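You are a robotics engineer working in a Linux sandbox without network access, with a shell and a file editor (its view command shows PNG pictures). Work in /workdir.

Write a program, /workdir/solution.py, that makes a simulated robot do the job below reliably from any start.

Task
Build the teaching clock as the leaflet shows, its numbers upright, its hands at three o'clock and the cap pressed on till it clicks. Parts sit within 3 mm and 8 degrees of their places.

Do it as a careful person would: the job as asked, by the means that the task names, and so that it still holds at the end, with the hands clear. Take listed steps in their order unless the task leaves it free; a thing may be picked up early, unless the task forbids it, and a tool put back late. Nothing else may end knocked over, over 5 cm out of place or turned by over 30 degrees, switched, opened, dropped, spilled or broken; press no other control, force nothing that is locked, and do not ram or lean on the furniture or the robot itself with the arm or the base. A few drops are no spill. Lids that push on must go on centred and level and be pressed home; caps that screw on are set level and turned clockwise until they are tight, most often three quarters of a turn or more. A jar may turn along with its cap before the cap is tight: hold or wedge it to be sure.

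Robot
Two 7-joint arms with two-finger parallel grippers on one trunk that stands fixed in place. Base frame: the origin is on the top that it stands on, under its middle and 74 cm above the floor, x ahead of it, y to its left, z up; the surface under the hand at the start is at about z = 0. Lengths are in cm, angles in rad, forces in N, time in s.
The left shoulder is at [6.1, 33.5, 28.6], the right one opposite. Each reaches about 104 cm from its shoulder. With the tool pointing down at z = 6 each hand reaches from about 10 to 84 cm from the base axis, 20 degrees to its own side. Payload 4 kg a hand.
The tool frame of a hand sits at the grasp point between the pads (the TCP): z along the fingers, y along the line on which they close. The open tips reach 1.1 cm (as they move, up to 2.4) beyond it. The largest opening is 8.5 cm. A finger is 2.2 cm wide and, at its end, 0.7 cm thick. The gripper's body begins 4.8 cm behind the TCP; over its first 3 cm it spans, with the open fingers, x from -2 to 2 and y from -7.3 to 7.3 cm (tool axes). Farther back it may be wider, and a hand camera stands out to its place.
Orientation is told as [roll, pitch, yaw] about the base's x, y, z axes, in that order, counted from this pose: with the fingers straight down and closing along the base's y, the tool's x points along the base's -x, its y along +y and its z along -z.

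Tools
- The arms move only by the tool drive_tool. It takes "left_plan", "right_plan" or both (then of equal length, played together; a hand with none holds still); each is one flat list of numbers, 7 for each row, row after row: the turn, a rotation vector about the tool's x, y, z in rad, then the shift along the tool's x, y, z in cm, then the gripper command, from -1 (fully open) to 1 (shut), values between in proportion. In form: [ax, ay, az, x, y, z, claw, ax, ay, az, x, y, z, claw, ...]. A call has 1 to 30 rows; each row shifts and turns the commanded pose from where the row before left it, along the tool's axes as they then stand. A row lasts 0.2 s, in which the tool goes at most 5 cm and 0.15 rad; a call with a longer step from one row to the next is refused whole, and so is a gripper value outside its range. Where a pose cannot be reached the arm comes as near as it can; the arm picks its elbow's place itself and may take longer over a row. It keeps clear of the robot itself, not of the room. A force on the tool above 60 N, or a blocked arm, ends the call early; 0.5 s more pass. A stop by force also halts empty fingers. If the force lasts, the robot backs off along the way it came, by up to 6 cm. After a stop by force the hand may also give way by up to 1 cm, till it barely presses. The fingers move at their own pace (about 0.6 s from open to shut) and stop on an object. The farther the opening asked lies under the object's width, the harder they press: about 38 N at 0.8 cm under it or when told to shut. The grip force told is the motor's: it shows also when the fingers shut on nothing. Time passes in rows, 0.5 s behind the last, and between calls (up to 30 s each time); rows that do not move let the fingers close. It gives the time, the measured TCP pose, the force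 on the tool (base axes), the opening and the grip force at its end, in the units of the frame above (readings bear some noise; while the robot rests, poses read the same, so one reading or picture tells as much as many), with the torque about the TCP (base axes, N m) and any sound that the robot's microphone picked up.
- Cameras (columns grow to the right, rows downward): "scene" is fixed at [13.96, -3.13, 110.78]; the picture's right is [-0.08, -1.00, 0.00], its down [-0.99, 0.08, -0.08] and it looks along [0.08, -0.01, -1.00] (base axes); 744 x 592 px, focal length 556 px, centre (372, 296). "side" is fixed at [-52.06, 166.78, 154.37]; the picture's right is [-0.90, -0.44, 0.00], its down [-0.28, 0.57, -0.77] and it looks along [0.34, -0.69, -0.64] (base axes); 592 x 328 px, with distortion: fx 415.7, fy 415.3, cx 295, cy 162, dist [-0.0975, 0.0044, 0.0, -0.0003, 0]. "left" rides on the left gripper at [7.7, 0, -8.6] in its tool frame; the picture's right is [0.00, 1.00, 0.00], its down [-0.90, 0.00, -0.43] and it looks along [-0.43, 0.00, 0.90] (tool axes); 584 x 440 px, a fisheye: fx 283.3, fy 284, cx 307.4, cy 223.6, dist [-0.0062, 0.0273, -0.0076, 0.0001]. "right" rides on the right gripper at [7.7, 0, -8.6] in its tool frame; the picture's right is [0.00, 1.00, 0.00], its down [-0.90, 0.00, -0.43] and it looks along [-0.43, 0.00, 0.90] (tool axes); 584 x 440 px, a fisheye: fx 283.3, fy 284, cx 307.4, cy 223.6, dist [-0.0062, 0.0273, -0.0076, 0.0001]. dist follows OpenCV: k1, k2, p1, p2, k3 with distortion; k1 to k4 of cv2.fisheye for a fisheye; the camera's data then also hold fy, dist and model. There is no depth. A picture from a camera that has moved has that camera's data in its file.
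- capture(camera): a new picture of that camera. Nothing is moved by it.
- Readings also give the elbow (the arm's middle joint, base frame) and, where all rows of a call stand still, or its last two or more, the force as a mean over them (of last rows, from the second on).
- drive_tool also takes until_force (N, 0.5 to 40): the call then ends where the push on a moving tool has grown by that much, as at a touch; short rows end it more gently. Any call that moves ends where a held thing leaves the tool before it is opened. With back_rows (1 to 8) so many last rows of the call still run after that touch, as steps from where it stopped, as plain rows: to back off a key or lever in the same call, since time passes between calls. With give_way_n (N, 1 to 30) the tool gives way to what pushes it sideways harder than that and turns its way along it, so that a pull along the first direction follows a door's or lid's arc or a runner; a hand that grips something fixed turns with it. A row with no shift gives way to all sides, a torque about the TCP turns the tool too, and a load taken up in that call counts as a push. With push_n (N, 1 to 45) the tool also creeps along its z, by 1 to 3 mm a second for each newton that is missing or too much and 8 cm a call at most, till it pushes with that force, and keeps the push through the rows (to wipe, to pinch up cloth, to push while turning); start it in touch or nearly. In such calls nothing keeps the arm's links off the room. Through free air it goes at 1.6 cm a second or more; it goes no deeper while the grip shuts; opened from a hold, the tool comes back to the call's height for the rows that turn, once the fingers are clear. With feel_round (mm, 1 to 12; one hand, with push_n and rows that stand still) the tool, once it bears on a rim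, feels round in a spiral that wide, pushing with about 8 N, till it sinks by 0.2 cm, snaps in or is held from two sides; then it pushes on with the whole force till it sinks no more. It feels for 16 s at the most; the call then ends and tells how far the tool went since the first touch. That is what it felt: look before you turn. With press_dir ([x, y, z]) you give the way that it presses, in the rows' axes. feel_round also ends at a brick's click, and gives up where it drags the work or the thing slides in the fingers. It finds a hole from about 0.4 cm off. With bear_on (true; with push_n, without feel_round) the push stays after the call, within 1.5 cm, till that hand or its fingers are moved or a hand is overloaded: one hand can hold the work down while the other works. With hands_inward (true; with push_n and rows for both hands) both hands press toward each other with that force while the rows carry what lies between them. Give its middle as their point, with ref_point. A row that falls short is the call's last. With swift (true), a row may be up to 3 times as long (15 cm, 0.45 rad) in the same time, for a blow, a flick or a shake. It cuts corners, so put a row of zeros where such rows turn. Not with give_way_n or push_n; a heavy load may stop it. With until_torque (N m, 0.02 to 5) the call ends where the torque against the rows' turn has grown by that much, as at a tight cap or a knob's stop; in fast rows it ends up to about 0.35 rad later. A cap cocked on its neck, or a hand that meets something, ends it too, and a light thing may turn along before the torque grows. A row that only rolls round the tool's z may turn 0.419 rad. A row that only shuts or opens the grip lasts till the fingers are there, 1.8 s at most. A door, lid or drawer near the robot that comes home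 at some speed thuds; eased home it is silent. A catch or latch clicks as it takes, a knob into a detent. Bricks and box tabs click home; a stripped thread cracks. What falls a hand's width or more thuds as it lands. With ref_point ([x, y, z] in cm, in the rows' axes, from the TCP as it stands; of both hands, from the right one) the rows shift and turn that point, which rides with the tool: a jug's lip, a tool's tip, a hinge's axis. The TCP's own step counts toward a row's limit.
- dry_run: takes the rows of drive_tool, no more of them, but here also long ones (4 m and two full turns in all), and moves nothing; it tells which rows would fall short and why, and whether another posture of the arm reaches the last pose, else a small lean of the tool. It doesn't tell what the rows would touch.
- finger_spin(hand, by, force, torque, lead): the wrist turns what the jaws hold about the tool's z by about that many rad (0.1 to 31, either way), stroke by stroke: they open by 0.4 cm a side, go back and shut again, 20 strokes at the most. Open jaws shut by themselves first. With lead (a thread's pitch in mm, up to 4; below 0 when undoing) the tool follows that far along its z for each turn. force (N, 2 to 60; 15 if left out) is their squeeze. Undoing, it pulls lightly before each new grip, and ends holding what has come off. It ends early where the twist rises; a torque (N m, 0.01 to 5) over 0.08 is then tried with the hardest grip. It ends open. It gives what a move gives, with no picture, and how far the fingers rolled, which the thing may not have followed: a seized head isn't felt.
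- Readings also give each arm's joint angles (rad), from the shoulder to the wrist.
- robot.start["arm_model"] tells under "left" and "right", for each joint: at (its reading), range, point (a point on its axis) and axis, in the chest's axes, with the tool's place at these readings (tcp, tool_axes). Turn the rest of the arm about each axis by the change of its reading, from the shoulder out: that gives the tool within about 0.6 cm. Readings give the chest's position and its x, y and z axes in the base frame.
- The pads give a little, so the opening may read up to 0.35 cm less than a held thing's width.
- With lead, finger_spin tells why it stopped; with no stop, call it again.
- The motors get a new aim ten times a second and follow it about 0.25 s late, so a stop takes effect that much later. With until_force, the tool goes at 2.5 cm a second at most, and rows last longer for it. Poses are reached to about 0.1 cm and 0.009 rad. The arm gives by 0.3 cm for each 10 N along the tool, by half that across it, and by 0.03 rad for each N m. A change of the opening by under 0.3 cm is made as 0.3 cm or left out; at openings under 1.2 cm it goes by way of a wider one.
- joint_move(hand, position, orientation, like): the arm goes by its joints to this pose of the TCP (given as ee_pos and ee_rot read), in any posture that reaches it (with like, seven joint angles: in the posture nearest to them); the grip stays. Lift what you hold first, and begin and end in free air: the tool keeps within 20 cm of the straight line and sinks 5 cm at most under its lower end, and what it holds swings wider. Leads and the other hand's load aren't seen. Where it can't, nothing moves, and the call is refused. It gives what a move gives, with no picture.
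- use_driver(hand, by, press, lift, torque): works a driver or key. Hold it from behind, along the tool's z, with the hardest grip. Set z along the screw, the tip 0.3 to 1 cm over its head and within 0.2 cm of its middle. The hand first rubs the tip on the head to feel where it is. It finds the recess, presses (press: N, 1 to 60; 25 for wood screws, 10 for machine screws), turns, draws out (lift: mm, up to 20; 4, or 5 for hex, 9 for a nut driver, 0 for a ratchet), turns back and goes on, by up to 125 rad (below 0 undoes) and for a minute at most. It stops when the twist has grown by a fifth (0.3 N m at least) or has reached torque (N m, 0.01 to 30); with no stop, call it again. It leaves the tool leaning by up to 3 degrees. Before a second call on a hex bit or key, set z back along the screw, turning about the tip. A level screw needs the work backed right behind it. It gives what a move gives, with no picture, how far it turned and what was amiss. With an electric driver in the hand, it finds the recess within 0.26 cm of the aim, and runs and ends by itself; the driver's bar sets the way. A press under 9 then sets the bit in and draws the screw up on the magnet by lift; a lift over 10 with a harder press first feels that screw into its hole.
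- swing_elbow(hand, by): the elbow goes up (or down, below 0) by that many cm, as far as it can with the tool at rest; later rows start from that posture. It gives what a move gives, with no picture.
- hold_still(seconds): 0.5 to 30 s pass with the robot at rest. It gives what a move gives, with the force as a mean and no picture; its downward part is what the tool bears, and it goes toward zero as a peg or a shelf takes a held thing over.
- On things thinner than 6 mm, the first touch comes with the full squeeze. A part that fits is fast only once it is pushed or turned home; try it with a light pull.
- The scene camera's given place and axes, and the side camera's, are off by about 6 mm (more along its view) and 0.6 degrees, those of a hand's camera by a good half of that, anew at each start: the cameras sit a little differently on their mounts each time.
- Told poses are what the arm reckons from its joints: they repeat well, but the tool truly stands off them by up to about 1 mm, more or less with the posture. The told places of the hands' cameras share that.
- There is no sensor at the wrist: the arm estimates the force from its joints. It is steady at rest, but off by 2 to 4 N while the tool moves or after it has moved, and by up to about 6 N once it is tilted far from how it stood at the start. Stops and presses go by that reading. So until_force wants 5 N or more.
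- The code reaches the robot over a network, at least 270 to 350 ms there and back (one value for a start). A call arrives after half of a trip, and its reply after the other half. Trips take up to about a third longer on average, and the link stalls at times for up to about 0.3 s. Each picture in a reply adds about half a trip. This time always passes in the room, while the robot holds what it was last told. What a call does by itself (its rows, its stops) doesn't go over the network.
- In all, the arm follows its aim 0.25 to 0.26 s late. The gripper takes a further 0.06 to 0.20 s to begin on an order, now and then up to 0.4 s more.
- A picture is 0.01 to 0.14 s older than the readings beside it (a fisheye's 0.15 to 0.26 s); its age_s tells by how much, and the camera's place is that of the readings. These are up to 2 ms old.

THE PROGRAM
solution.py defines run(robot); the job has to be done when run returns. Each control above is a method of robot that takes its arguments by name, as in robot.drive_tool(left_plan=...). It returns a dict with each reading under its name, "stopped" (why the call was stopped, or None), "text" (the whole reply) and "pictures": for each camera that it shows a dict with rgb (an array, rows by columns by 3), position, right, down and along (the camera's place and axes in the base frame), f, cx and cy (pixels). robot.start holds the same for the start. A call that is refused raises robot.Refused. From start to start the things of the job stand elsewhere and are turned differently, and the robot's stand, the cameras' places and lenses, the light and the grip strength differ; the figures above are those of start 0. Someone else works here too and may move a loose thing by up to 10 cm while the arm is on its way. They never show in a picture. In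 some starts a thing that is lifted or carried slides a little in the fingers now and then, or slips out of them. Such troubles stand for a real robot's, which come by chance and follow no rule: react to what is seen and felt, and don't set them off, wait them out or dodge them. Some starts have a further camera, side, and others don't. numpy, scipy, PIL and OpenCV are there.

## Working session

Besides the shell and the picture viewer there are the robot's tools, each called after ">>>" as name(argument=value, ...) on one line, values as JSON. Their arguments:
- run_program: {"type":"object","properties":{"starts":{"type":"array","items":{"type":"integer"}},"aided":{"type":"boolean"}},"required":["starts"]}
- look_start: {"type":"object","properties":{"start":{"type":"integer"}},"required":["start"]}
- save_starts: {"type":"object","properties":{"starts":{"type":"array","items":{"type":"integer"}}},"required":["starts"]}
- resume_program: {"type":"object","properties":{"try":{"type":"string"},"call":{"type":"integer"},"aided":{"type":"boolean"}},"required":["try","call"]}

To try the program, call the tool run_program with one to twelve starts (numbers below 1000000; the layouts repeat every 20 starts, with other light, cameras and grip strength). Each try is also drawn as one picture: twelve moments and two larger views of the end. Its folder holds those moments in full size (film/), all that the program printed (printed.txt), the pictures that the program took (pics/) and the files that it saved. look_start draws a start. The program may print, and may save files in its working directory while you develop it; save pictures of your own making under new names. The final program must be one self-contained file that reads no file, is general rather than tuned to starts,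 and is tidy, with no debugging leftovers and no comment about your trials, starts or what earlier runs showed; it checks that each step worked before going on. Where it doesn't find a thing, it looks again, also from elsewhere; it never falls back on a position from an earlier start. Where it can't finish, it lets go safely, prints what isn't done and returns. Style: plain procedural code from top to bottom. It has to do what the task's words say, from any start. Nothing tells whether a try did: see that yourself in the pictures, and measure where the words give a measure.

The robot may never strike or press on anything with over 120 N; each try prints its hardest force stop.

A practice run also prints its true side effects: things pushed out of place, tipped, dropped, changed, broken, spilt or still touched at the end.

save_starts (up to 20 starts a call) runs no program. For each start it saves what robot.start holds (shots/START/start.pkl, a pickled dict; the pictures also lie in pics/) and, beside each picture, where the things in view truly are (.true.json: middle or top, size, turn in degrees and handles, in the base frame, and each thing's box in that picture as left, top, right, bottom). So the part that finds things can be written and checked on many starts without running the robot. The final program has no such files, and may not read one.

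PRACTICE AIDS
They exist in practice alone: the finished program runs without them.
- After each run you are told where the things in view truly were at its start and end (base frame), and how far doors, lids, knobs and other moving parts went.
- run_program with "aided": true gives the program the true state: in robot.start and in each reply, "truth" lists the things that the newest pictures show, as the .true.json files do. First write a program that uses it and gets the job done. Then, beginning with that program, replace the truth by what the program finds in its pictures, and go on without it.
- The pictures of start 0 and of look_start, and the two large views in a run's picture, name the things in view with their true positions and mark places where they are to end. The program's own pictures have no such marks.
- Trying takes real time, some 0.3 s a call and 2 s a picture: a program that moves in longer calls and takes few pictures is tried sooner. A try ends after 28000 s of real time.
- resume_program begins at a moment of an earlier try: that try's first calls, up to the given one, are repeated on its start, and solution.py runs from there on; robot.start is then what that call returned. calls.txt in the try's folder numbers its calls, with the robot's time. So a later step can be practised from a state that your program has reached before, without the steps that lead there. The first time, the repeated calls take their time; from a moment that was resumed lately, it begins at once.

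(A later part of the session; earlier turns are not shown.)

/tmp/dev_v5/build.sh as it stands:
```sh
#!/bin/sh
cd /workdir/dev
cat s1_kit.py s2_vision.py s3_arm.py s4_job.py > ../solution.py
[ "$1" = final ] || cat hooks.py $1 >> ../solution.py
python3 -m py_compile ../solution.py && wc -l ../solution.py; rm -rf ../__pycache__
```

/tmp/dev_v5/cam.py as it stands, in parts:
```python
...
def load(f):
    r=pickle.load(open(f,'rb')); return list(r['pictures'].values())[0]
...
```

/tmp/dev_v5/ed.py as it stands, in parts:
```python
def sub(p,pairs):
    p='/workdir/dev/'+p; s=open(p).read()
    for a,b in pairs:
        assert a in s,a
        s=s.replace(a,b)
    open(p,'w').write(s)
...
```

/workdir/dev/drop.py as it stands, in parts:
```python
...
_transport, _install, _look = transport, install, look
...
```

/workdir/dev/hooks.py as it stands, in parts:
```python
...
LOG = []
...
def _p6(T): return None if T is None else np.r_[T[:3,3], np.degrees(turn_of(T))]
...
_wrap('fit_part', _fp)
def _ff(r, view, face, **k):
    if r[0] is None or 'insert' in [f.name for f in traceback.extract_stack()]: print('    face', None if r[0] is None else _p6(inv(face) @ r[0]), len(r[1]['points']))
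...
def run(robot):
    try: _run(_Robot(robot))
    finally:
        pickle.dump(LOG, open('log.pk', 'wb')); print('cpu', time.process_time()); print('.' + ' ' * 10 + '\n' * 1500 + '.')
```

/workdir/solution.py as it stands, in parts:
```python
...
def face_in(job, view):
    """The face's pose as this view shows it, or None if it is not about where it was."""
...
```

```bash
cd /workdir; cat dev/s2_vision.py
```

```text
# ---------------------------------------------------------------- pictures

def make_view(picture, mount=np.eye(4), gains=1.0):
    """A picture with its camera's pose; mount corrects that pose and gains the colour cast."""
    told = np.eye(4)
    told[:3, :3] = Rotation.from_matrix(
        np.array([picture["right"], picture["down"], picture["along"]]).T).as_matrix()
    told[:3, 3] = picture["position"]
    raw = cv2.GaussianBlur(np.asarray(picture["rgb"], np.float32) / 255, (0, 0), 0.7)
    burnt = np.clip((raw.min(2, keepdims=True) - 0.85) / 0.15, 0, 1)
    return dict(image=(raw * (burnt + (1 - burnt) * gains)).astype(np.float32), told=told, T=told @ mount,
                focal=np.array([picture["f"], picture.get("fy", picture["f"])]),
                centre=np.array([picture["cx"], picture["cy"]]), dist=picture.get("dist", [0, 0]),
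                fisheye=picture.get("model") == "fisheye", free=np.ones(raw.shape[:2], np.float32))


def project(view, points, T=None):
    local = carry(inv(view["T"] if T is None else T), points)
    radius = norm(local[..., :2], axis=-1) + 1e-9
    angle = np.arctan2(radius, local[..., 2])
    r = np.minimum(angle, 1.6) if view["fisheye"] else np.tan(np.minimum(angle, 1.0))
    terms = view["dist"][:4 if view["fisheye"] else 2]
    r = r * (1 + sum(k * r ** (2 * i + 2) for i, k in enumerate(terms)))
    return view["centre"] + view["focal"] * local[..., :2] * (r / radius)[..., None]


def sample(image, pixels):
    pixels = pixels.astype(np.float32)
    return cv2.remap(image, pixels[..., 0], pixels[..., 1], cv2.INTER_LINEAR)


def plan_view(view, T, half, scale):
    """The plane z = 0 of T seen from above: its grid (rows y, columns x), colours and unhidden cells."""
    ticks = np.arange(-round(half * scale), round(half * scale) + 1) / scale
    grid = np.stack(np.meshgrid(ticks, ticks), -1)
    pixels = project(view, carry(T, lifted(grid, 0.0)))
    return grid, sample(view["image"], pixels), sample(view["free"], pixels)


def likeness(part, colours):
    """From 0 to 1: how well these colours match the part's paint."""
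    hue, saturation, value = np.moveaxis(cv2.cvtColor(colours, cv2.COLOR_RGB2HSV), -1, 0)
    if part["hue"] is None:
        return np.clip((0.62 - value) / 0.2, 0, 1) * np.clip((0.42 - saturation) / 0.12, 0, 1)
    width = 13 if 20 < part["hue"] < 60 else 17 if part["hue"] < 20 else 32
    off = np.degrees(wrap(np.radians(hue - part["hue"]))) / width
    return (np.exp(-off ** 4) * np.clip(saturation / part["saturation"] * 4 - 3, 0, 1)
            * np.clip(value / 0.1, 0, 1))


def edge_field(colours):
    """Edge directions as complex numbers of twice the angle, near 1 in size at any clear edge."""
    tones = np.sqrt(colours + 0.02)
    tones = tones + 1.5 * (tones - tones.mean(2, keepdims=True))
    slope = cv2.Sobel(tones, -1, 1, 0) + 1j * cv2.Sobel(tones, -1, 0, 1)
    return (slope ** 2).sum(2) / ((np.abs(slope) ** 2).sum(2) + 0.03)


def match_outline(field, scale, cells, points, normals, yaws):
    """Scores an outline at the cells (column, row) for each yaw; gives the best score and yaw per cell."""
    pad = int(norm(points, axis=1).max() * scale) + 2
    field = np.pad(field, pad).astype(np.complex64)
    width = field.shape[1]
    origins = (cells + pad) @ [1, width]
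    scores = []
    for yaw in yaws:
        spin = np.exp(1j * yaw)
        offsets = np.round(points @ [1, 1j] * spin * scale)
        expected = np.conj((normals @ [1, 1j] * spin) ** 2).astype(np.complex64)
        found = field.ravel()[origins[:, None] + (offsets.real + offsets.imag * width).astype(int)]
        scores.append((found * expected).real.mean(1))
    return np.max(scores, 0), yaws[np.argmax(scores, 0)]


def cross_sections(view, points, tangents, outward, reach):
    """Colours across model edges in half pixels. Gives pixels, picture normals, offsets and colours."""
    pixels = project(view, points)
    normals = unit(project(view, points + 0.02 * tangents) - pixels)[:, ::-1] * [1, -1]
    normals *= np.sign(((project(view, points + 0.02 * outward) - pixels) * normals).sum(1))[:, None]
    steps = int(2 * reach) + 5
    offsets = np.arange(-steps, steps + 1) / 2
    spots = pixels[:, None] + normals[:, None] * offsets[:, None]
    free = sample(view["free"], spots)[:, steps - 4:steps + 5].min(1) > 0.5
    return pixels, normals, offsets, sample(view["image"], spots), free


def contrast(colours):
    """The strength of the change of colour along each cross section."""
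    return norm(np.gradient(colours + 1.5 * (colours - colours.mean(2, keepdims=True)), axis=1), axis=2)


def peaks(response, offsets, reach):
    """The offset and height of each row's best peak within reach, nearer ones preferred."""
    left, middle, right = response[:, :-2], response[:, 1:-1], response[:, 2:]
    s = offsets[1:-1]
    merit = middle * (middle >= left) * (middle > right) * (abs(s) <= reach) * np.exp(-(s / reach) ** 2)
    rows, k = np.arange(len(merit)), merit.argmax(1)
    a, b, c = left[rows, k], middle[rows, k], right[rows, k]
    return s[k] + np.clip((a - c) / (a - 2 * b + c - 1e-9), -1, 1) / 4, b * (merit[rows, k] > 0)


def edge_errors(view, edges, T, camera=None):
    """Weighted distances in pixels between model points at pose T and the edges found for them."""
    shift = project(view, carry(T, edges["points"]), camera) - edges["pixels"]
    return (shift * edges["normals"]).sum(1) * edges["weights"]


def pixels_per_cm(view, point):
    return view["focal"][0] / norm(point - view["T"][:3, 3])


def masked(view, placed):
    """The view with these parts, given with their poses, marked as hiding what is behind them."""
    free = view["free"].copy()
    for part, T in placed:
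        for z in np.linspace(0, part["height"], 6):
            loop = [np.round(project(view, carry(T, lifted(part["outline"], z)))).astype(np.int32)]
            cv2.fillPoly(free, loop, 0)
            cv2.polylines(free, loop, True, 0, 3)
    return dict(view, free=free)


# ---------------------------------------------------------------- seeing the face

def search_face(view, centre, half, yaws):
    """The face's rough pose and its score, from its two rims and then its pockets."""
    scale = 4
    grid, colours, _ = plan_view(view, flat(*centre, FACE_TOP), half + FACE_RADIUS, scale)
    value = cv2.blur(colours.min(2), (7 * scale, 7 * scale))
    cells = np.argwhere((abs(grid).max(2) <= half) & (value > 0.25))[:, ::-1]
    if not len(cells):
        return None, 0.0
    field = edge_field(colours)
    rims = along([polygon(90, r, r) for r in (DIAL_RADIUS, FACE_RADIUS)], 1.0)
    scores, _ = match_outline(field, scale, cells, *rims, np.zeros(1))
    best = cells[scores.argmax()]
    pockets = along([b["outline"] * 1.03 + b["seat"][:2, 3] for b in BLOCKS], 0.4)
    near = cells[abs(cells - best).max(1) <= 2]
    fits, yaws = match_outline(field, scale, near, *pockets, yaws)
    x, y = grid[best[1], best[0]] + centre
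    return flat(x, y, 0, yaws[fits.argmax()]), scores.max()


def face_edges(view, face, reach):
    """Finds the dial's rim and ticks and the face's outer rim within reach (cm) of their expected places."""
    rim, minutes, hours = polygon(120, 1, 1, 1.5), polygon(60, 1, 1), polygon(12, 1, 1)
    ticks = np.vstack([hours * 6.8, hours * 7.1, hours * 7.4] + [minutes * 7.3, minutes * 7.45] * (reach < 0.3))
    outer = rim[rim @ carry(inv(face), view["T"][:3, 3])[:2] < FACE_RADIUS]
    points = np.vstack([lifted(rim * DIAL_RADIUS, FACE_TOP), lifted(ticks, FACE_TOP),
                        lifted(outer * (FACE_RADIUS - BEVEL / 2), FACE_TOP - BEVEL / 2)])
    kind = np.repeat([0, 1, 2], [len(rim), len(ticks), len(outer)])
    across = lifted(np.vstack([rim, unit(ticks)[:, ::-1] * [-1, 1], outer]), 0.0) @ face[:3, :3].T
    reach = max(reach * pixels_per_cm(view, face[:3, 3]), 1.5)
    pixels, normals, offsets, colours, free = cross_sections(
        view, carry(face, points), np.cross(across, face[:3, 2]), across, reach)
    light = colours.mean(2)
    pale = colours[..., 2] - 0.5 * colours[..., 0]
    blueness = colours[..., 2] / (colours[..., 0] + 0.01)
    white_to_wood = np.clip(np.roll(blueness, 4, 1) - np.roll(blueness, -4, 1), 0, 0.1) * 10
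    white_to_wood *= np.minimum(np.roll(blueness, 4, 1) > 0.7, np.roll(light, -4, 1) > 0.4 * light)
    sides = np.minimum(np.roll(light, 4, 1), np.roll(light, -4, 1)) + 0.01
    response = np.choose(kind[:, None], [-np.gradient(pale, axis=1) / (light + 0.05) * white_to_wood * 3,
                                         (1 - light / sides) * (blueness > 0.7) * (sides > 0.15),
                                         contrast(colours) / (light + 0.3)])
    offset, height = peaks(response, offsets, reach)
    weights = np.clip(height / 0.12, 0, 1) * (height > 0.04) * np.where(kind == 2, 0.6, 1.0)
    return dict(points=points[free], normals=normals[free], weights=weights[free],
                pixels=(pixels + normals * offset[:, None])[free])


def on_the_hour(view, face):
    """The face's pose, turned by up to half an hour if its hours do not lie on the long ticks."""
    pixels = project(view, carry(face, lifted(np.stack([polygon(360, r, r) for r in (6.7, 6.85, 7.0)]), FACE_TOP)))
    light = np.where(sample(view["free"], pixels) > 0.5, sample(view["image"], pixels).mean(2), 0)
    sides = np.minimum(np.roll(light, 3, 1), np.roll(light, -3, 1))
    darkness = np.clip(1 - light / (sides + 0.01), 0, 0.5) * (sides > 0.15) * (light > 0)
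    votes = darkness.min(0).reshape(12, 30).sum(0)
    votes[0] = 1.5 * votes[0] + 0.5
    return face @ flat(0, 0, 0, np.radians((votes.argmax() + 15) % 30 - 15))


def fit_face(view, face, play=0.1):
    """Fits the face's pose to its edges; play is the doubt about that pose, in cm.

    Gives the pose, or None if too few edges agree with it, and the edges that do.
    """
    start, x = face, np.zeros(6)
    stiffness = 0.3 / (play * np.array([5, 5, 1, 0.04, 0.04, 0.05]))
    for reach in (min(0.1 + 4 * play, 1.0), 0.4, 0.25, 0.15):
        if reach == 0.15:
            face = on_the_hour(view, face)
            x[3:] = turn_of(inv(start) @ face)
        edges = face_edges(view, face, reach)
        x = least_squares(lambda x: np.r_[edge_errors(view, edges, start @ pose(x[:3], x[3:])), x * stiffness],
                          x, loss="cauchy", f_scale=0.3 + reach * 2, x_scale=[1, 1, 1, 0.1, 0.1, 0.1]).x
        face = start @ pose(x[:3], x[3:])
    close = abs(edge_errors(view, edges, face)) < 0.7 * edges["weights"]
    agreed = close.sum() >= max(20, 0.35 * len(close)) and abs(x[5]) < 0.25
    return face if agreed else None, {key: value[close] for key, value in edges.items()}


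def calibrate(views, face):
    """The camera's offset on its mount, the face's pose, and by how many cm the views of the dial disagree."""
    seen = [(view, fit_face(view, face, play=0.5)[1]) for view in views]

    def errors(x):
        mount, moved = pose(x[:3], x[3:6]), face @ flat(*x[6:10])
        rows = [x[:3], x[3:6] * 50, x[8:9] * 5]
        for (view, edges), slack in zip(seen, x[10:].reshape(-1, 6)):
            rows += [edge_errors(view, edges, moved, view["told"] @ mount @ pose(slack[:3], slack[3:])),
                     slack[:3] * 10, slack[3:] * 250]
        return np.concatenate(rows)

    x = least_squares(errors, np.zeros(10 + 6 * len(seen)), x_scale="jac").x
    return pose(x[:3], x[3:6]), face @ flat(*x[6:10]), norm(x[10:].reshape(-1, 6)[:, :3], axis=1).max()


def white_gains(views, face):
    """Colour gains that make the dial's white neutral."""
    spots = carry(face, lifted(np.stack([polygon(60, r, r) for r in (2.5, 3.5, 4.3, 6.3)]), FACE_TOP))
    colours = np.vstack([sample(v["image"], project(v, spots)).reshape(-1, 3) for v in views])
    white = colours[(colours.max(1) < 0.96) & (colours.min(1) > np.maximum(0.35, 0.65 * colours.max(1)))]
    if len(white) < 20:
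        return 1.0
    tint = np.median(white / white.mean(1, keepdims=True), 0)
    return tint ** -0.7


# ---------------------------------------------------------------- seeing the parts

SILHOUETTE, CREASE, MARK = range(3)


def search_part(view, part, centre, half, floor, count=3):
    """Likely poses of an upright part that stands at the height floor, best first, with their scores."""
    scale = 8
    size = norm(part["outline"], axis=1).max()
    grid, colours, free = plan_view(view, flat(*centre, floor + part["height"]), half + size, scale)
    kernel = cv2.circle(np.zeros((19, 19), np.float32), (9, 9), 7, 1.0, 2)
    paint = np.minimum(cv2.filter2D(likeness(part, colours) * free, -1, kernel / kernel.sum()), 0.6)
    field = cv2.GaussianBlur((edge_field(colours) * free).astype(np.complex64).view(np.float32)
                             .reshape(*free.shape, 2), (0, 0), 0.6) @ [1, 1j]
    if part["ink"]:  # glare can bleach the paint, but the number still shows as a knot of edges
        interest = (paint + 0.2) * (cv2.blur(abs(field), (13, 13)) - abs(cv2.blur(field.real, (13, 13))))
    else:
        interest = paint * (paint > 0.25) * cv2.blur(abs(field), (4 * scale, 4 * scale))
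    interest *= abs(grid).max(2) <= half
    cells = np.argwhere(interest > max(np.sort(interest, None)[-5000:][0], 0))[:, ::-1]
    if not len(cells):
        return []
    yaws = np.linspace(0, 2 * np.pi, 1 if part["kind"] == "round" else int(size * 28), endpoint=False)
    scores, yaws = match_outline(field, scale, cells, *along([part["outline"]] + part["marks"], size / 9), yaws)
    scores *= 0.7 + 0.5 * paint[cells[:, 1], cells[:, 0]]
    found = []
    while len(found) < count and scores.max() > 0.25:
        k = scores.argmax()
        found.append((flat(*(grid[cells[k, 1], cells[k, 0]] + centre), floor, yaws[k]), scores[k]))
        scores[norm(cells - cells[k], axis=1) < 1.5 * scale] = 0
    return found


def visible_edges(part, eye, spacing):
    """The edges that an eye sees, in the part's frame: rows of point, tangent, outward direction and kind."""
    top = part["height"]
    rim, out = along([part["outline"]], spacing)
    rays = unit(eye - lifted(rim, top))
    facing = (rays[:, :2] * out).sum(1)
    side_seen, groups = facing > 0.2, []

    def add(points, tangents, outward, kind):
        groups.append(np.column_stack([points, np.broadcast_to(tangents, points.shape), outward,
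                                       np.broadcast_to(kind, len(points))]))

    for z, up, bevel, marks in ((top, 1, part["shoulder"], part["marks"]), (0, -1, BEVEL, part["bore"])):
        end_seen = (eye[2] - z) * up > 0
        crease = side_seen & end_seen
        slope = np.where(crease, 0, np.arctan2(abs(facing), abs(rays[:, 2])))
        points = lifted(rim - out * bevel * (1 - np.cos(slope))[:, None], z - up * bevel * (1 - np.sin(slope)))
        shown = (side_seen != end_seen) | crease & (part["ink"] != 0)
        add(points[shown], lifted(out[:, ::-1] * [-1, 1], 0.0)[shown], lifted(out, up * 0.5)[shown],
            np.where(crease, CREASE, SILHOUETTE)[shown])
        if abs(rays[0, 2]) > 0.25 and end_seen:
            points, normals = along(marks, spacing * 0.67)
            add(lifted(points, z - up * BEVEL / 2 * (not part["ink"])), lifted(normals[:, ::-1] * [-1, 1], 0.0),
                lifted(normals, 0.0), MARK)
    if abs(rays[0, 2]) < 0.8:
        bearings = np.angle((eye[:2] - part["outline"]) @ [1, 1j] / (eye[:2] @ [1, 1j]))
        heights = np.arange(BEVEL, top - part["shoulder"], spacing)
        for k, way in ((bearings.argmin(), 1), (bearings.argmax(), -1)):
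            add(lifted(np.tile(part["outline"][k], (len(heights), 1)), heights), (0, 0, 1),
                np.tile(way * np.cross((0, 0, 1), rays[0]), (len(heights), 1)), SILHOUETTE)
    rows = np.vstack(groups)
    return rows[:, :3], rows[:, 3:6], rows[:, 6:9], rows[:, 9]


def part_edges(view, part, T, reach, sunk=0.0):
    """Finds the part's edges within reach (cm) of their expected places. Its lowest sunk cm are hidden."""
    points, tangents, outward, kind = visible_edges(part, carry(inv(T), view["T"][:3, 3]), 0.12)
    reach = max(reach * pixels_per_cm(view, T[:3, 3]), 1.5)
    pixels, normals, offsets, colours, free = cross_sections(
        view, carry(T, points), tangents @ T[:3, :3].T, outward @ T[:3, :3].T, reach)
    response, paint = contrast(colours), likeness(part, colours)
    inside, outside = np.roll(paint, 4, 1), np.roll(paint, -4, 1)
    if part["hue"] is None:  # any shadow has the colour of a black part, but is still brighter
        response /= np.minimum(2 * colours.max((1, 2)) + 0.1, 1)[:, None]
        outside *= np.roll(colours.max(2), -4, 1) < 1.2 * np.roll(colours.max(2), 4, 1)
    response[kind == SILHOUETTE] *= (np.minimum(0.35 + 2 * inside, 1) * (1 - 0.7 * outside))[kind == SILHOUETTE]
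    inked = (kind == MARK) & (part["ink"] != 0)
    response[inked] = -2 * np.gradient(colours.min(2) if part["ink"] > 0 else -colours.max(2), axis=1)[inked]
    offset, height = peaks(response, offsets, reach)
    shown = free & (points[:, 2] >= sunk)
    weights = np.clip(height / 0.03 - 0.3, 0, 1) * np.where(inked | (kind == SILHOUETTE), 1.0, 0.5)
    return dict(points=points[shown], normals=normals[shown], weights=weights[shown], is_mark=kind[shown] == MARK,
                pixels=(pixels + normals * offset[:, None])[shown])


def fit_part(views, part, start, doubt, sunk=0.0):
    """Fits a part's pose to its edges in some views; doubt is that of start along and about the part's axes.

    Gives the pose and the shares of the outline and of the marks that were found there.
    """
    T, x = start, np.zeros(8)
    stiffness = 1.0 / np.r_[doubt[:5], 0.001 if part["kind"] == "round" else doubt[5], 0.3, 0.1]
    for reach in (0.4, 0.25, 0.15, 0.1):
        edges = [part_edges(view, part, T, reach, sunk) for view in views]
        weights, is_mark = (np.concatenate([found[key] for found in edges]) for key in ("weights", "is_mark"))
        if min(len(found["points"]) for found in edges) < 20:
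            return start, 0.0, 0.0

        def errors(x):
            moved, bloom = start @ pose(x[:3], x[3:6]), np.where(is_mark, x[6], x[7]) * weights
            return np.concatenate([edge_errors(view, found, moved) for view, found in zip(views, edges)]) + bloom

        for _ in range(3):
            now = errors(x)
            trust = 1 / np.sqrt(1 + (now / (0.1 + 4 * reach)) ** 2)
            slopes = np.stack([errors(x + step) - now for step in np.eye(8) * 1e-4], 1) / 1e-4
            x = x - np.linalg.lstsq(np.vstack([slopes * trust[:, None], np.diag(stiffness)]),
                                    np.r_[now * trust, x * stiffness], rcond=None)[0]
        T = start @ pose(x[:3], x[3:6])
    hit = (weights > 0.1) & (abs(errors(x)) < weights)
    shares = [hit[kind].mean() if kind.any() else 0.5 for kind in (~is_mark, is_mark)]
    return T, shares[0], shares[1]


def number_match(view, part, T):
    """Correlation of the block's top with its number as printed, whatever shadows lie on it."""
    scale = 30
    grid, colours, free = plan_view(view, T @ flat(0, 0, part["height"]), 1.1, scale)
    drawn, top = np.zeros((2, *grid.shape[:2]), np.float32)
    for canvas, loops in ((drawn, part["marks"]), (top, [part["outline"] * 0.8])):
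        corners = [np.round((loop - grid[0, 0]) * scale * 16).astype(np.int32) for loop in loops]
        cv2.fillPoly(canvas, corners, 1.0, shift=4)
    top *= free > 0.5
    if (drawn * top).sum() < 0.6 * drawn.sum():
        return 0.0
    drawn = cv2.GaussianBlur(drawn, (0, 0), max(1.0, scale / pixels_per_cm(view, T[:3, 3])))
    ink = np.log(colours.min(2) + 0.1) if part["ink"] > 0 else -np.log(colours.max(2) + 0.1)
    ink = cv2.morphologyEx(ink, cv2.MORPH_TOPHAT, cv2.getStructuringElement(cv2.MORPH_ELLIPSE, (17, 17)))
    strokes = [(image - cv2.GaussianBlur(image * top, (0, 0), 8) / (cv2.GaussianBlur(top, (0, 0), 8) + 1e-6))[top > 0]
               for image in (drawn, ink)]
    return float(unit(strokes[0]) @ unit(strokes[1]))


def top_colours(view, part, T):
    """Colours all round the part's top; white where the view does not show it."""
    pixels = project(view, carry(T, lifted(along([part["outline"] * 0.75], 0.1)[0], part["height"])))[None]
    return np.where(sample(view["free"], pixels)[..., None] > 0.5, sample(view["image"], pixels), np.float32(1))


def measure_part(view, part, T):
    """Refines a rough pose of an upright part.

    Gives the pose, how sure it is of the part and its turn, and how sure of the outline alone, from 0 to 1.
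    """
    doubt = (1, 1, 0.15, 0.003, 0.003, 0.3)
    T, rim, _ = fit_part([view], part, T, doubt)
    colours = top_colours(view, part, T)
    if not part["ink"]:
        return T, min(rim + 0.1, likeness(part, colours).mean() + 0.4), rim
    hue, saturation, _ = cv2.cvtColor(np.median(colours, 1, keepdims=True), cv2.COLOR_RGB2HSV)[0, 0]
    if saturation > 0.25 and abs(wrap(np.radians(hue - part["hue"]))) > 0.55:
        return T, 0.0, 0.0
    turned = [T @ flat(0, 0, 0, 2 * np.pi * k / part["turns"]) for k in range(part["turns"])]
    turned.sort(key=lambda option: -number_match(view, part, option))
    fits = [fit_part([view], part, option, doubt) for option in turned[:2]]
    match, best, best_rim = max(((number_match(view, part, f[0]), f[0], f[1]) for f in fits), key=lambda f: f[0])
    return (best, min(best_rim + 0.3, match), best_rim) if match > 0.75 else (T, 0.0, rim)


# ---------------------------------------------------------------- seeing a part that has fallen

def stray_paint(view, part, centre, half):
    """The middles of patches of the part's colour near centre, clear and near ones first."""
    grid, colours, free = plan_view(view, flat(*centre, FACE_TOP), half, 4)
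    paint = likeness(part, colours) * free
    patches = cv2.blur(paint, (9, 9)) - cv2.blur(paint, (29, 29))
    tops = (patches > 0.2) & (patches == cv2.dilate(patches, np.ones((21, 21))))
    return grid[tops][np.argsort(0.015 * norm(grid[tops], axis=1) - patches[tops])] + centre


def solid_edges(part):
    """Points on all edges of a part, the edges' directions, and the normals of the two faces at each."""
    outline, top, up = part["outline"], part["height"], np.array([0, 0, 1.0])
    rim, out = along([outline], 0.5)
    sides = lifted(unit(np.roll(outline, -1, 0) - outline)[:, ::-1] * [1, -1], 0.0)
    groups = [(lifted(rim - out * bevel / 3, z - way * bevel / 3), np.cross(up, lifted(out, 0.0)), lifted(out, 0.0), way * up)
              for z, way, bevel in ((top, 1, part["shoulder"]), (0, -1, BEVEL))]
    groups += [(lifted(outline, z), up, sides, np.roll(sides, 1, 0)) for z in np.arange(0.3, top - part["shoulder"], 0.6)]
    return np.concatenate([np.stack(np.broadcast_arrays(*group)) for group in groups], 1)


def silhouette_scores(view, maps, edges, turns, places):
    """How well the silhouettes of many poses of a part lie on edges, with its paint inside and not outside."""
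    points, tangents, first, second = edges
    eyes = np.einsum("nji,nj->ni", turns, view["T"][:3, 3] - places)
    n, k = np.nonzero((eyes @ first.T > (points * first).sum(1)) != (eyes @ second.T > (points * second).sum(1)))
    rays = unit(eyes[n] - points[k])
    outward = np.cross(tangents[k], rays)
    outward *= np.sign((outward * (first + second)[k]).sum(1))[:, None]
    length = norm(outward, axis=1)
    inner, outer = (project(view, np.einsum("nij,nj->ni", turns[n], points[k] + by * unit(outward)) + places[n])
                    for by in (-0.25, 0.25))
    inside, on, outside = (maps[tuple(np.clip(np.round(p[:, ::-1]), 0, np.array(maps.shape[:2]) - 1).astype(int).T)]
                           for p in (inner, (inner + outer) / 2, outer))
    across = (unit(outer - inner) @ [1, 1j]) ** 2
    merit = on[:, 0] * across.real + on[:, 1] * across.imag + inside[:, 2] - 0.5 * outside[:, 2]
    return np.bincount(n, merit * length, len(places)) / (np.bincount(n, length, len(places)) + 1e-9)


def search_fallen(views, part, spot):
    """Likely poses of a part that lies any way up near a spot, by a random search that narrows down."""
    random, edges, count = np.random.default_rng(0), solid_edges(part), 6000
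    layers = []
    for view in views:
        field = edge_field(view["image"])
        layers.append(np.dstack([field.real, field.imag, likeness(part, view["image"])]).astype(np.float32)
                      * view["free"][..., None])
    cells = np.stack(np.mgrid[-3:3.1:0.25, -3:3.1:0.25, 0.5:7:0.25], -1).reshape(625, -1, 3) + (*spot, 0)
    votes = sum(sample(cv2.GaussianBlur(layer[..., 2], (0, 0), 0.8 * pixels_per_cm(view, cells[312, 6])), project(view, cells))
                for view, layer in zip(views, layers))
    middle = np.array([0, 0, part["height"] / 2])
    turns = Rotation.from_quat(random.normal(size=(count, 4)))
    centres = np.tile(cells.reshape(-1, 3)[votes.argmax()], (count, 1))
    for spread, kept in ((0.3, 600), (0.25, 300), (0.18, 150), (0.12, 100), (0.08, 60), (0.05, 40)):
        centres += random.normal(0, spread, centres.shape)
        turns = Rotation.from_rotvec(random.normal(0, spread * 0.6, centres.shape)) * turns
        places = centres - turns.apply(middle)
        scores = sum(silhouette_scores(view, cv2.GaussianBlur(layer, (0, 0), 10 * spread), edges, turns.as_matrix(), places)
                     for view, layer in zip(views, layers))
        best = np.argsort(-scores)[:kept]
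        found = [pose(places[k], turns[k].as_rotvec()) for k in best[:40]]
        turns, centres = turns[np.resize(best, count // 2)], centres[np.resize(best, count // 2)]
    return found


def measure_fallen(views, part, spot):
    """The pose of a part that lies any way up near a spot, and how sure it is of that, from 0 to 1."""
    distinct, fits = [], []
    for T in search_fallen(views, part, spot):
        if len(distinct) < 3 and all(abs(T[:3, 2] @ other[:3, 2]) < 0.95 for other in distinct):
            distinct.append(T)
    mirrors = np.radians(np.arange(0, 180, 90))
    for T in distinct:
        for flip in [np.eye(4)] + [pose((0, 0, part["height"]), (np.pi * np.cos(a), np.pi * np.sin(a), 0)) for a in mirrors]:
            for k in range(part["turns"]):
                fits.append(fit_part(views, part, T @ flip @ flat(0, 0, 0, 2 * np.pi * k / part["turns"]), (0.5,) * 3 + (0.2,) * 3))
    T, rim, marks = max(fits, key=lambda fit: fit[1] + 0.4 * fit[2])
    return T, rim
```

```bash
cd /workdir; cat dev/ev.sh dev/lg.sh dev/drops.py dev/ed.py dev/rp.py; ls; ls runs 2>/dev/null | tail
```

```text
#!/bin/sh
# ev.sh RUN : notable events only
for d in /workdir/runs/$1*; do echo "## $(basename $d)"; grep -E "^=====|stopped|FAILED|FALLEN|REST|FACE|face None|REFUSED|heard|insert False|seated .* False|inspect False|Stopped|Traceback|leant|short" $d/printed.txt | awk '/^=====/{h=$0;next}{if(h){print h;h=""};print}' | sed 's/; the commanded pose.*tool got//; s/; the commanded pose is now the measured one//; s/<install//; s/<put_in//; s/stopped in row [0-9]* ([a-z]* hand)://; s/the force on the tool changed by as much as was asked/FORCE/; s/it sank and bears again, or is held from two sides/SANK/; s/the [a-z]* tool went since the first touch/went/; s/  */ /g' | cut -c1-${2:-150};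 done
#!/bin/sh
# lg.sh RUN 'part regex' [lines] [skip]
sed -n "/===== $2\$/,\$p" /workdir/runs/$1/printed.txt | grep -v "travel<\|^    face\|    fit \|  paint \|seated .* False" | sed 's/; the commanded pose.*tool got//; s/; the commanded pose is now the measured one//; s/<install//g; s/look<look/look/; s/the force on the tool changed by as much as was asked/FORCE/; s/stopped in row [0-9]* ([a-z]* hand)://; s/ t[0-9]* drive//; s/{.*}//; s/  */ /g' | cut -c1-150 | tail -n +${4:-1} | head -${3:-30}
import re,glob,sys
for d in sorted(glob.glob('/workdir/runs/%s*'%sys.argv[1])):
    txt=open(d+'/printed.txt').read(); print('##',d[-8:])
    for sec in txt.split('===== ')[1:]:
        name=sec.split('\n')[0]; tr=re.findall(r'TRUTH .*?\((\[.*?\]), (\S+), (\S+), (\[.*?\])\)',sec); fl=re.findall(r'FALLEN.*?tilt (\S+) (\S+)',sec); gu=re.findall(r'GIVEUP the .*? (was not|cannot|did not)',sec)
        if not tr and not gu: continue
        print(f"{name.replace('block ','b'):8.8}", tr and f"tilt {tr[0][2]:>3} z {tr[0][3]}", 'pics',sec.count('PIC'),'picks',sec.count('pick ok'),sec.count('pick FAILED'),'F',' '.join(f'{float(a):.0f}:{b}' for a,b in fl[:3]), gu or '')

def sub(p,pairs):
    p='/workdir/dev/'+p; s=open(p).read()
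    for a,b in pairs:
        assert a in s,a
        s=s.replace(a,b)
    open(p,'w').write(s)
def cut(p,a,b,new):
    p='/workdir/dev/'+p; s=open(p).read(); i=s.index(a); j=s.index(b,i) if b else len(s); open(p,'w').write(s[:i]+new+s[j:])
exec(open('/workdir/dev/tv.py').read()); exec(open('/workdir/dev/s3_arm.py').read()); exec(open('/workdir/dev/s4_job.py').read())
import os
PART={p['name']:p for p in KIT}
def p6(T): return None if T is None else np.r_[T[:3,3],np.degrees(turn_of(T))]
class Fake:
    def __init__(s,pic,c): s.d={'pictures':{c:pic}}
    def capture(s,camera): return s.d
def getlog(run):
    d=glob.glob('/workdir/runs/%s'%run+('' if 'start' in run else '*'))[0]; L=pickle.load(open(d+'/log.pk','rb'))
    F=sorted((f for f in glob.glob(d+'/pics/*.png') if not os.path.basename(f).startswith('000_')),key=lambda f:int(os.path.basename(f).split('_')[0]))
    assert len(F)==len(L),(len(F),len(L))
    for k,(e,f) in enumerate(zip(L,F)): e['file']=f; e['k']=k+1; e['run']=os.path.basename(d)
    return L
def getview(e):
    pic=dict(e['pic'],rgb=cv2.imread(e['file'])[...,::-1])
    if e['camera']=='scene': return make_view(pic)
    return look(dict(robot=Fake(pic,e['camera']),reply=e['reply']),dict(name=e['camera'],mount=e['mount'],gains=e['gains']))
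def show(v,pts=(),mask=True,label=''):
    im=(v['image'].clip(0,1)*255).astype(np.uint8).copy()
    if mask:
        c,_=cv2.findContours((v['free']>.5).astype(np.uint8),cv2.RETR_LIST,cv2.CHAIN_APPROX_NONE); cv2.drawContours(im,c,-1,(255,0,255),1)
    for p in pts: cv2.circle(im,(int(round(p[0])),int(round(p[1]))),1,(0,255,255),-1)
    cv2.putText(im,label,(4,16),0,.5,(255,255,255),1)
    return im
dev
pics
runs
shots
solution.py
start0
014_start28
014_start29
014_start30
014_start31
015_start15
015_start19
015_start3
015_start4
015_start7
015_start9
```

```bash
cd /workdir; sed -n 115,190p dev/s3_arm.py; python3 - <<'E'
exec(open('/workdir/dev/ed.py').read())
sub('hooks.py',[("def _ff(r, view, face, **k):","def _ff(r, view, face, *a, **k):"),("; print('.' + ' ' * 10 + '\\n' * 1500 + '.')","")])
E
tail -5 dev/hooks.py; tail -c 600 runs/014_start20/printed.txt; dev/build.sh drop.py
```

```text
def tcp(job, arm):
    turn = Rotation.from_euler("xyz", reading(job, arm, "ee_rot")).as_rotvec()
    return pose(reading(job, arm, "ee_pos"), turn) @ DOWN


def aim_of(job, arm):
    """The commanded pose, from which the next rows count."""
    return tcp(job, arm) if arm["aim"] is None else arm["aim"]


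def rows_along(start, path, gap, step):
    rows = []
    for goal in path:
        turn, shift = turn_of(inv(start) @ goal), goal[:3, 3] - start[:3, 3]
        count = int(max(norm(shift), norm(turn) * 30) / step) + 1
        rows += [[*turn / count, *shift / count @ between(start, goal, k / count)[:3, :3], 1 - 2 * gap / FULL_GAP]
                 for k in range(count)]
        start = goal
    return np.array(rows)


def arrived(job, arm, goal):
    """Notes what the last call heard and where the next one starts from; tells whether it got to goal."""
    reply, off = job["reply"], inv(goal) @ tcp(job, arm)
    good = not reply["stopped"] and norm(off[:3, 3]) < 0.5 and norm(turn_of(off)) < 0.04
    pressing = not reply["stopped"] and norm(reading(job, arm, "wrist_force")) > 6
    arm["aim"], arm["parked"] = goal if pressing or good and norm(off[:3, 3]) < 0.25 else None, False
    job["sounds"] += str(reply.get("heard", ""))
    return good


def drive(job, arm, path, step=4.0, **options):
    """Moves the tool along straight lines, step cm a row. Tells whether it got to the last pose."""
    rows = rows_along(aim_of(job, arm), path, arm["gap"], step)
    for first in range(0, len(rows), 30):
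        plan = {f"{arm['name']}_plan": rows[first:first + 30].ravel().tolist()}
        job["reply"] = job["robot"].drive_tool(**plan, **options)
        if job["reply"]["stopped"]:
            break
    return arrived(job, arm, path[-1])


def feel_in(job, arm, force):
    """Feels round for the opening under the held part and pushes the part down into it."""
    here = aim_of(job, arm)
    drive(job, arm, [here] * 3, push_n=force, feel_round=3, press_dir=(-here[2, :3]).tolist())
    arm["aim"] = None


def in_reach(job, arm, path):
    rows = rows_along(aim_of(job, arm), path, arm["gap"], 12.0)
    return "fall short" not in job["robot"].dry_run(**{f"{arm['name']}_plan": rows.ravel().tolist()})["text"]


def set_gap(job, arm, gap):
    """Opens or shuts the fingers and gives the opening that they come to."""
    arm["gap"] = min(gap, FULL_GAP)
    drive(job, arm, [aim_of(job, arm)])
    return float(reading(job, arm, "finger_gap"))


def rise(job, arm, height):
    here = aim_of(job, arm)
    if here[2, 3] < height - 0.5:
        drive(job, arm, [raised(here, height - here[2, 3])])


def swing_risk(job, arm, *stops):
    """How far gripper or forearm intrude on the room's margins while the joints go straight from stop to stop."""
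    behind, margins = backdrop(job), [0]
    for joints in np.linspace(stops[:-1], stops[1:], 12)[2:-1].reshape(-1, 7):
        T, forearm = limbs(arm, joints)
        margins += [T[2, 3] - 9, clearance(T, arm["gap"], behind) + 1,
                    norm(forearm[:, None] - behind[:, :3], axis=2).min(initial=np.inf) - 6.5]
    return -min(margins)
_run = run
def run(robot):
    try: _run(_Robot(robot))
    finally:
        pickle.dump(LOG, open('log.pk', 'wb')); print('cpu', time.process_time())
                                                                                                                                                                                                                                                                                                                                                                                                                                                                                                                                                                                                                       
1749 ../solution.py
```

```bash
cd /workdir; tail -3 /tmp/dev_v5/hooks.py; python3 - <<'E'
exec(open('/workdir/dev/ed.py').read())
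l=open('/tmp/dev_v5/hooks.py').read().rstrip('\n').split('\n')[-1]
s=open('/workdir/dev/hooks.py').read().rstrip('\n').split('\n'); s[-1]=l
open('/workdir/dev/hooks.py','w').write('\n'.join(s)+'\n')
E
dev/build.sh drop.py
cat > /tmp/smoke.py <<'E'
import glob,pickle,os
src=open('/workdir/solution.py').read()
exec(src)
d='/workdir/runs/014_start20'
L=pickle.load(open(d+'/log.pk','rb'))
F=sorted((f for f in glob.glob(d+'/pics/*.png') if not os.path.basename(f).startswith('000_')),key=lambda f:int(os.path.basename(f).split('_')[0]))
class Fake:
    def __init__(s,pic,c): s.d={'pictures':{c:pic}}
    def capture(s,camera): return s.d
n=0
for e,f in zip(L,F):
    if 'insert' in e['who'] and n<3:
        n+=1
        pic=dict(e['pic'],rgb=cv2.imread(f)[...,::-1])
        LOG.append(e)
        v=_look(dict(robot=Fake(pic,e['camera']),reply=e['reply']),dict(name=e['camera'],mount=e['mount'],gains=e['gains']))
        print(_p6(face_in(dict(face=e['face']),v)))
E
python3 /tmp/smoke.py
```

```text
    try: _run(_Robot(robot))
    finally:
        pickle.dump(LOG, open('log.pk', 'wb')); print('cpu', time.process_time()); print(' ' * 1500)
1749 ../solution.py
[ 26.79   6.98  -0.     0.06  -0.02 -89.94]
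[ 26.78   6.96   0.    -0.21  -0.06 -89.71]
[ 26.79   6.98  -0.    -0.06   0.05 -89.89]
```

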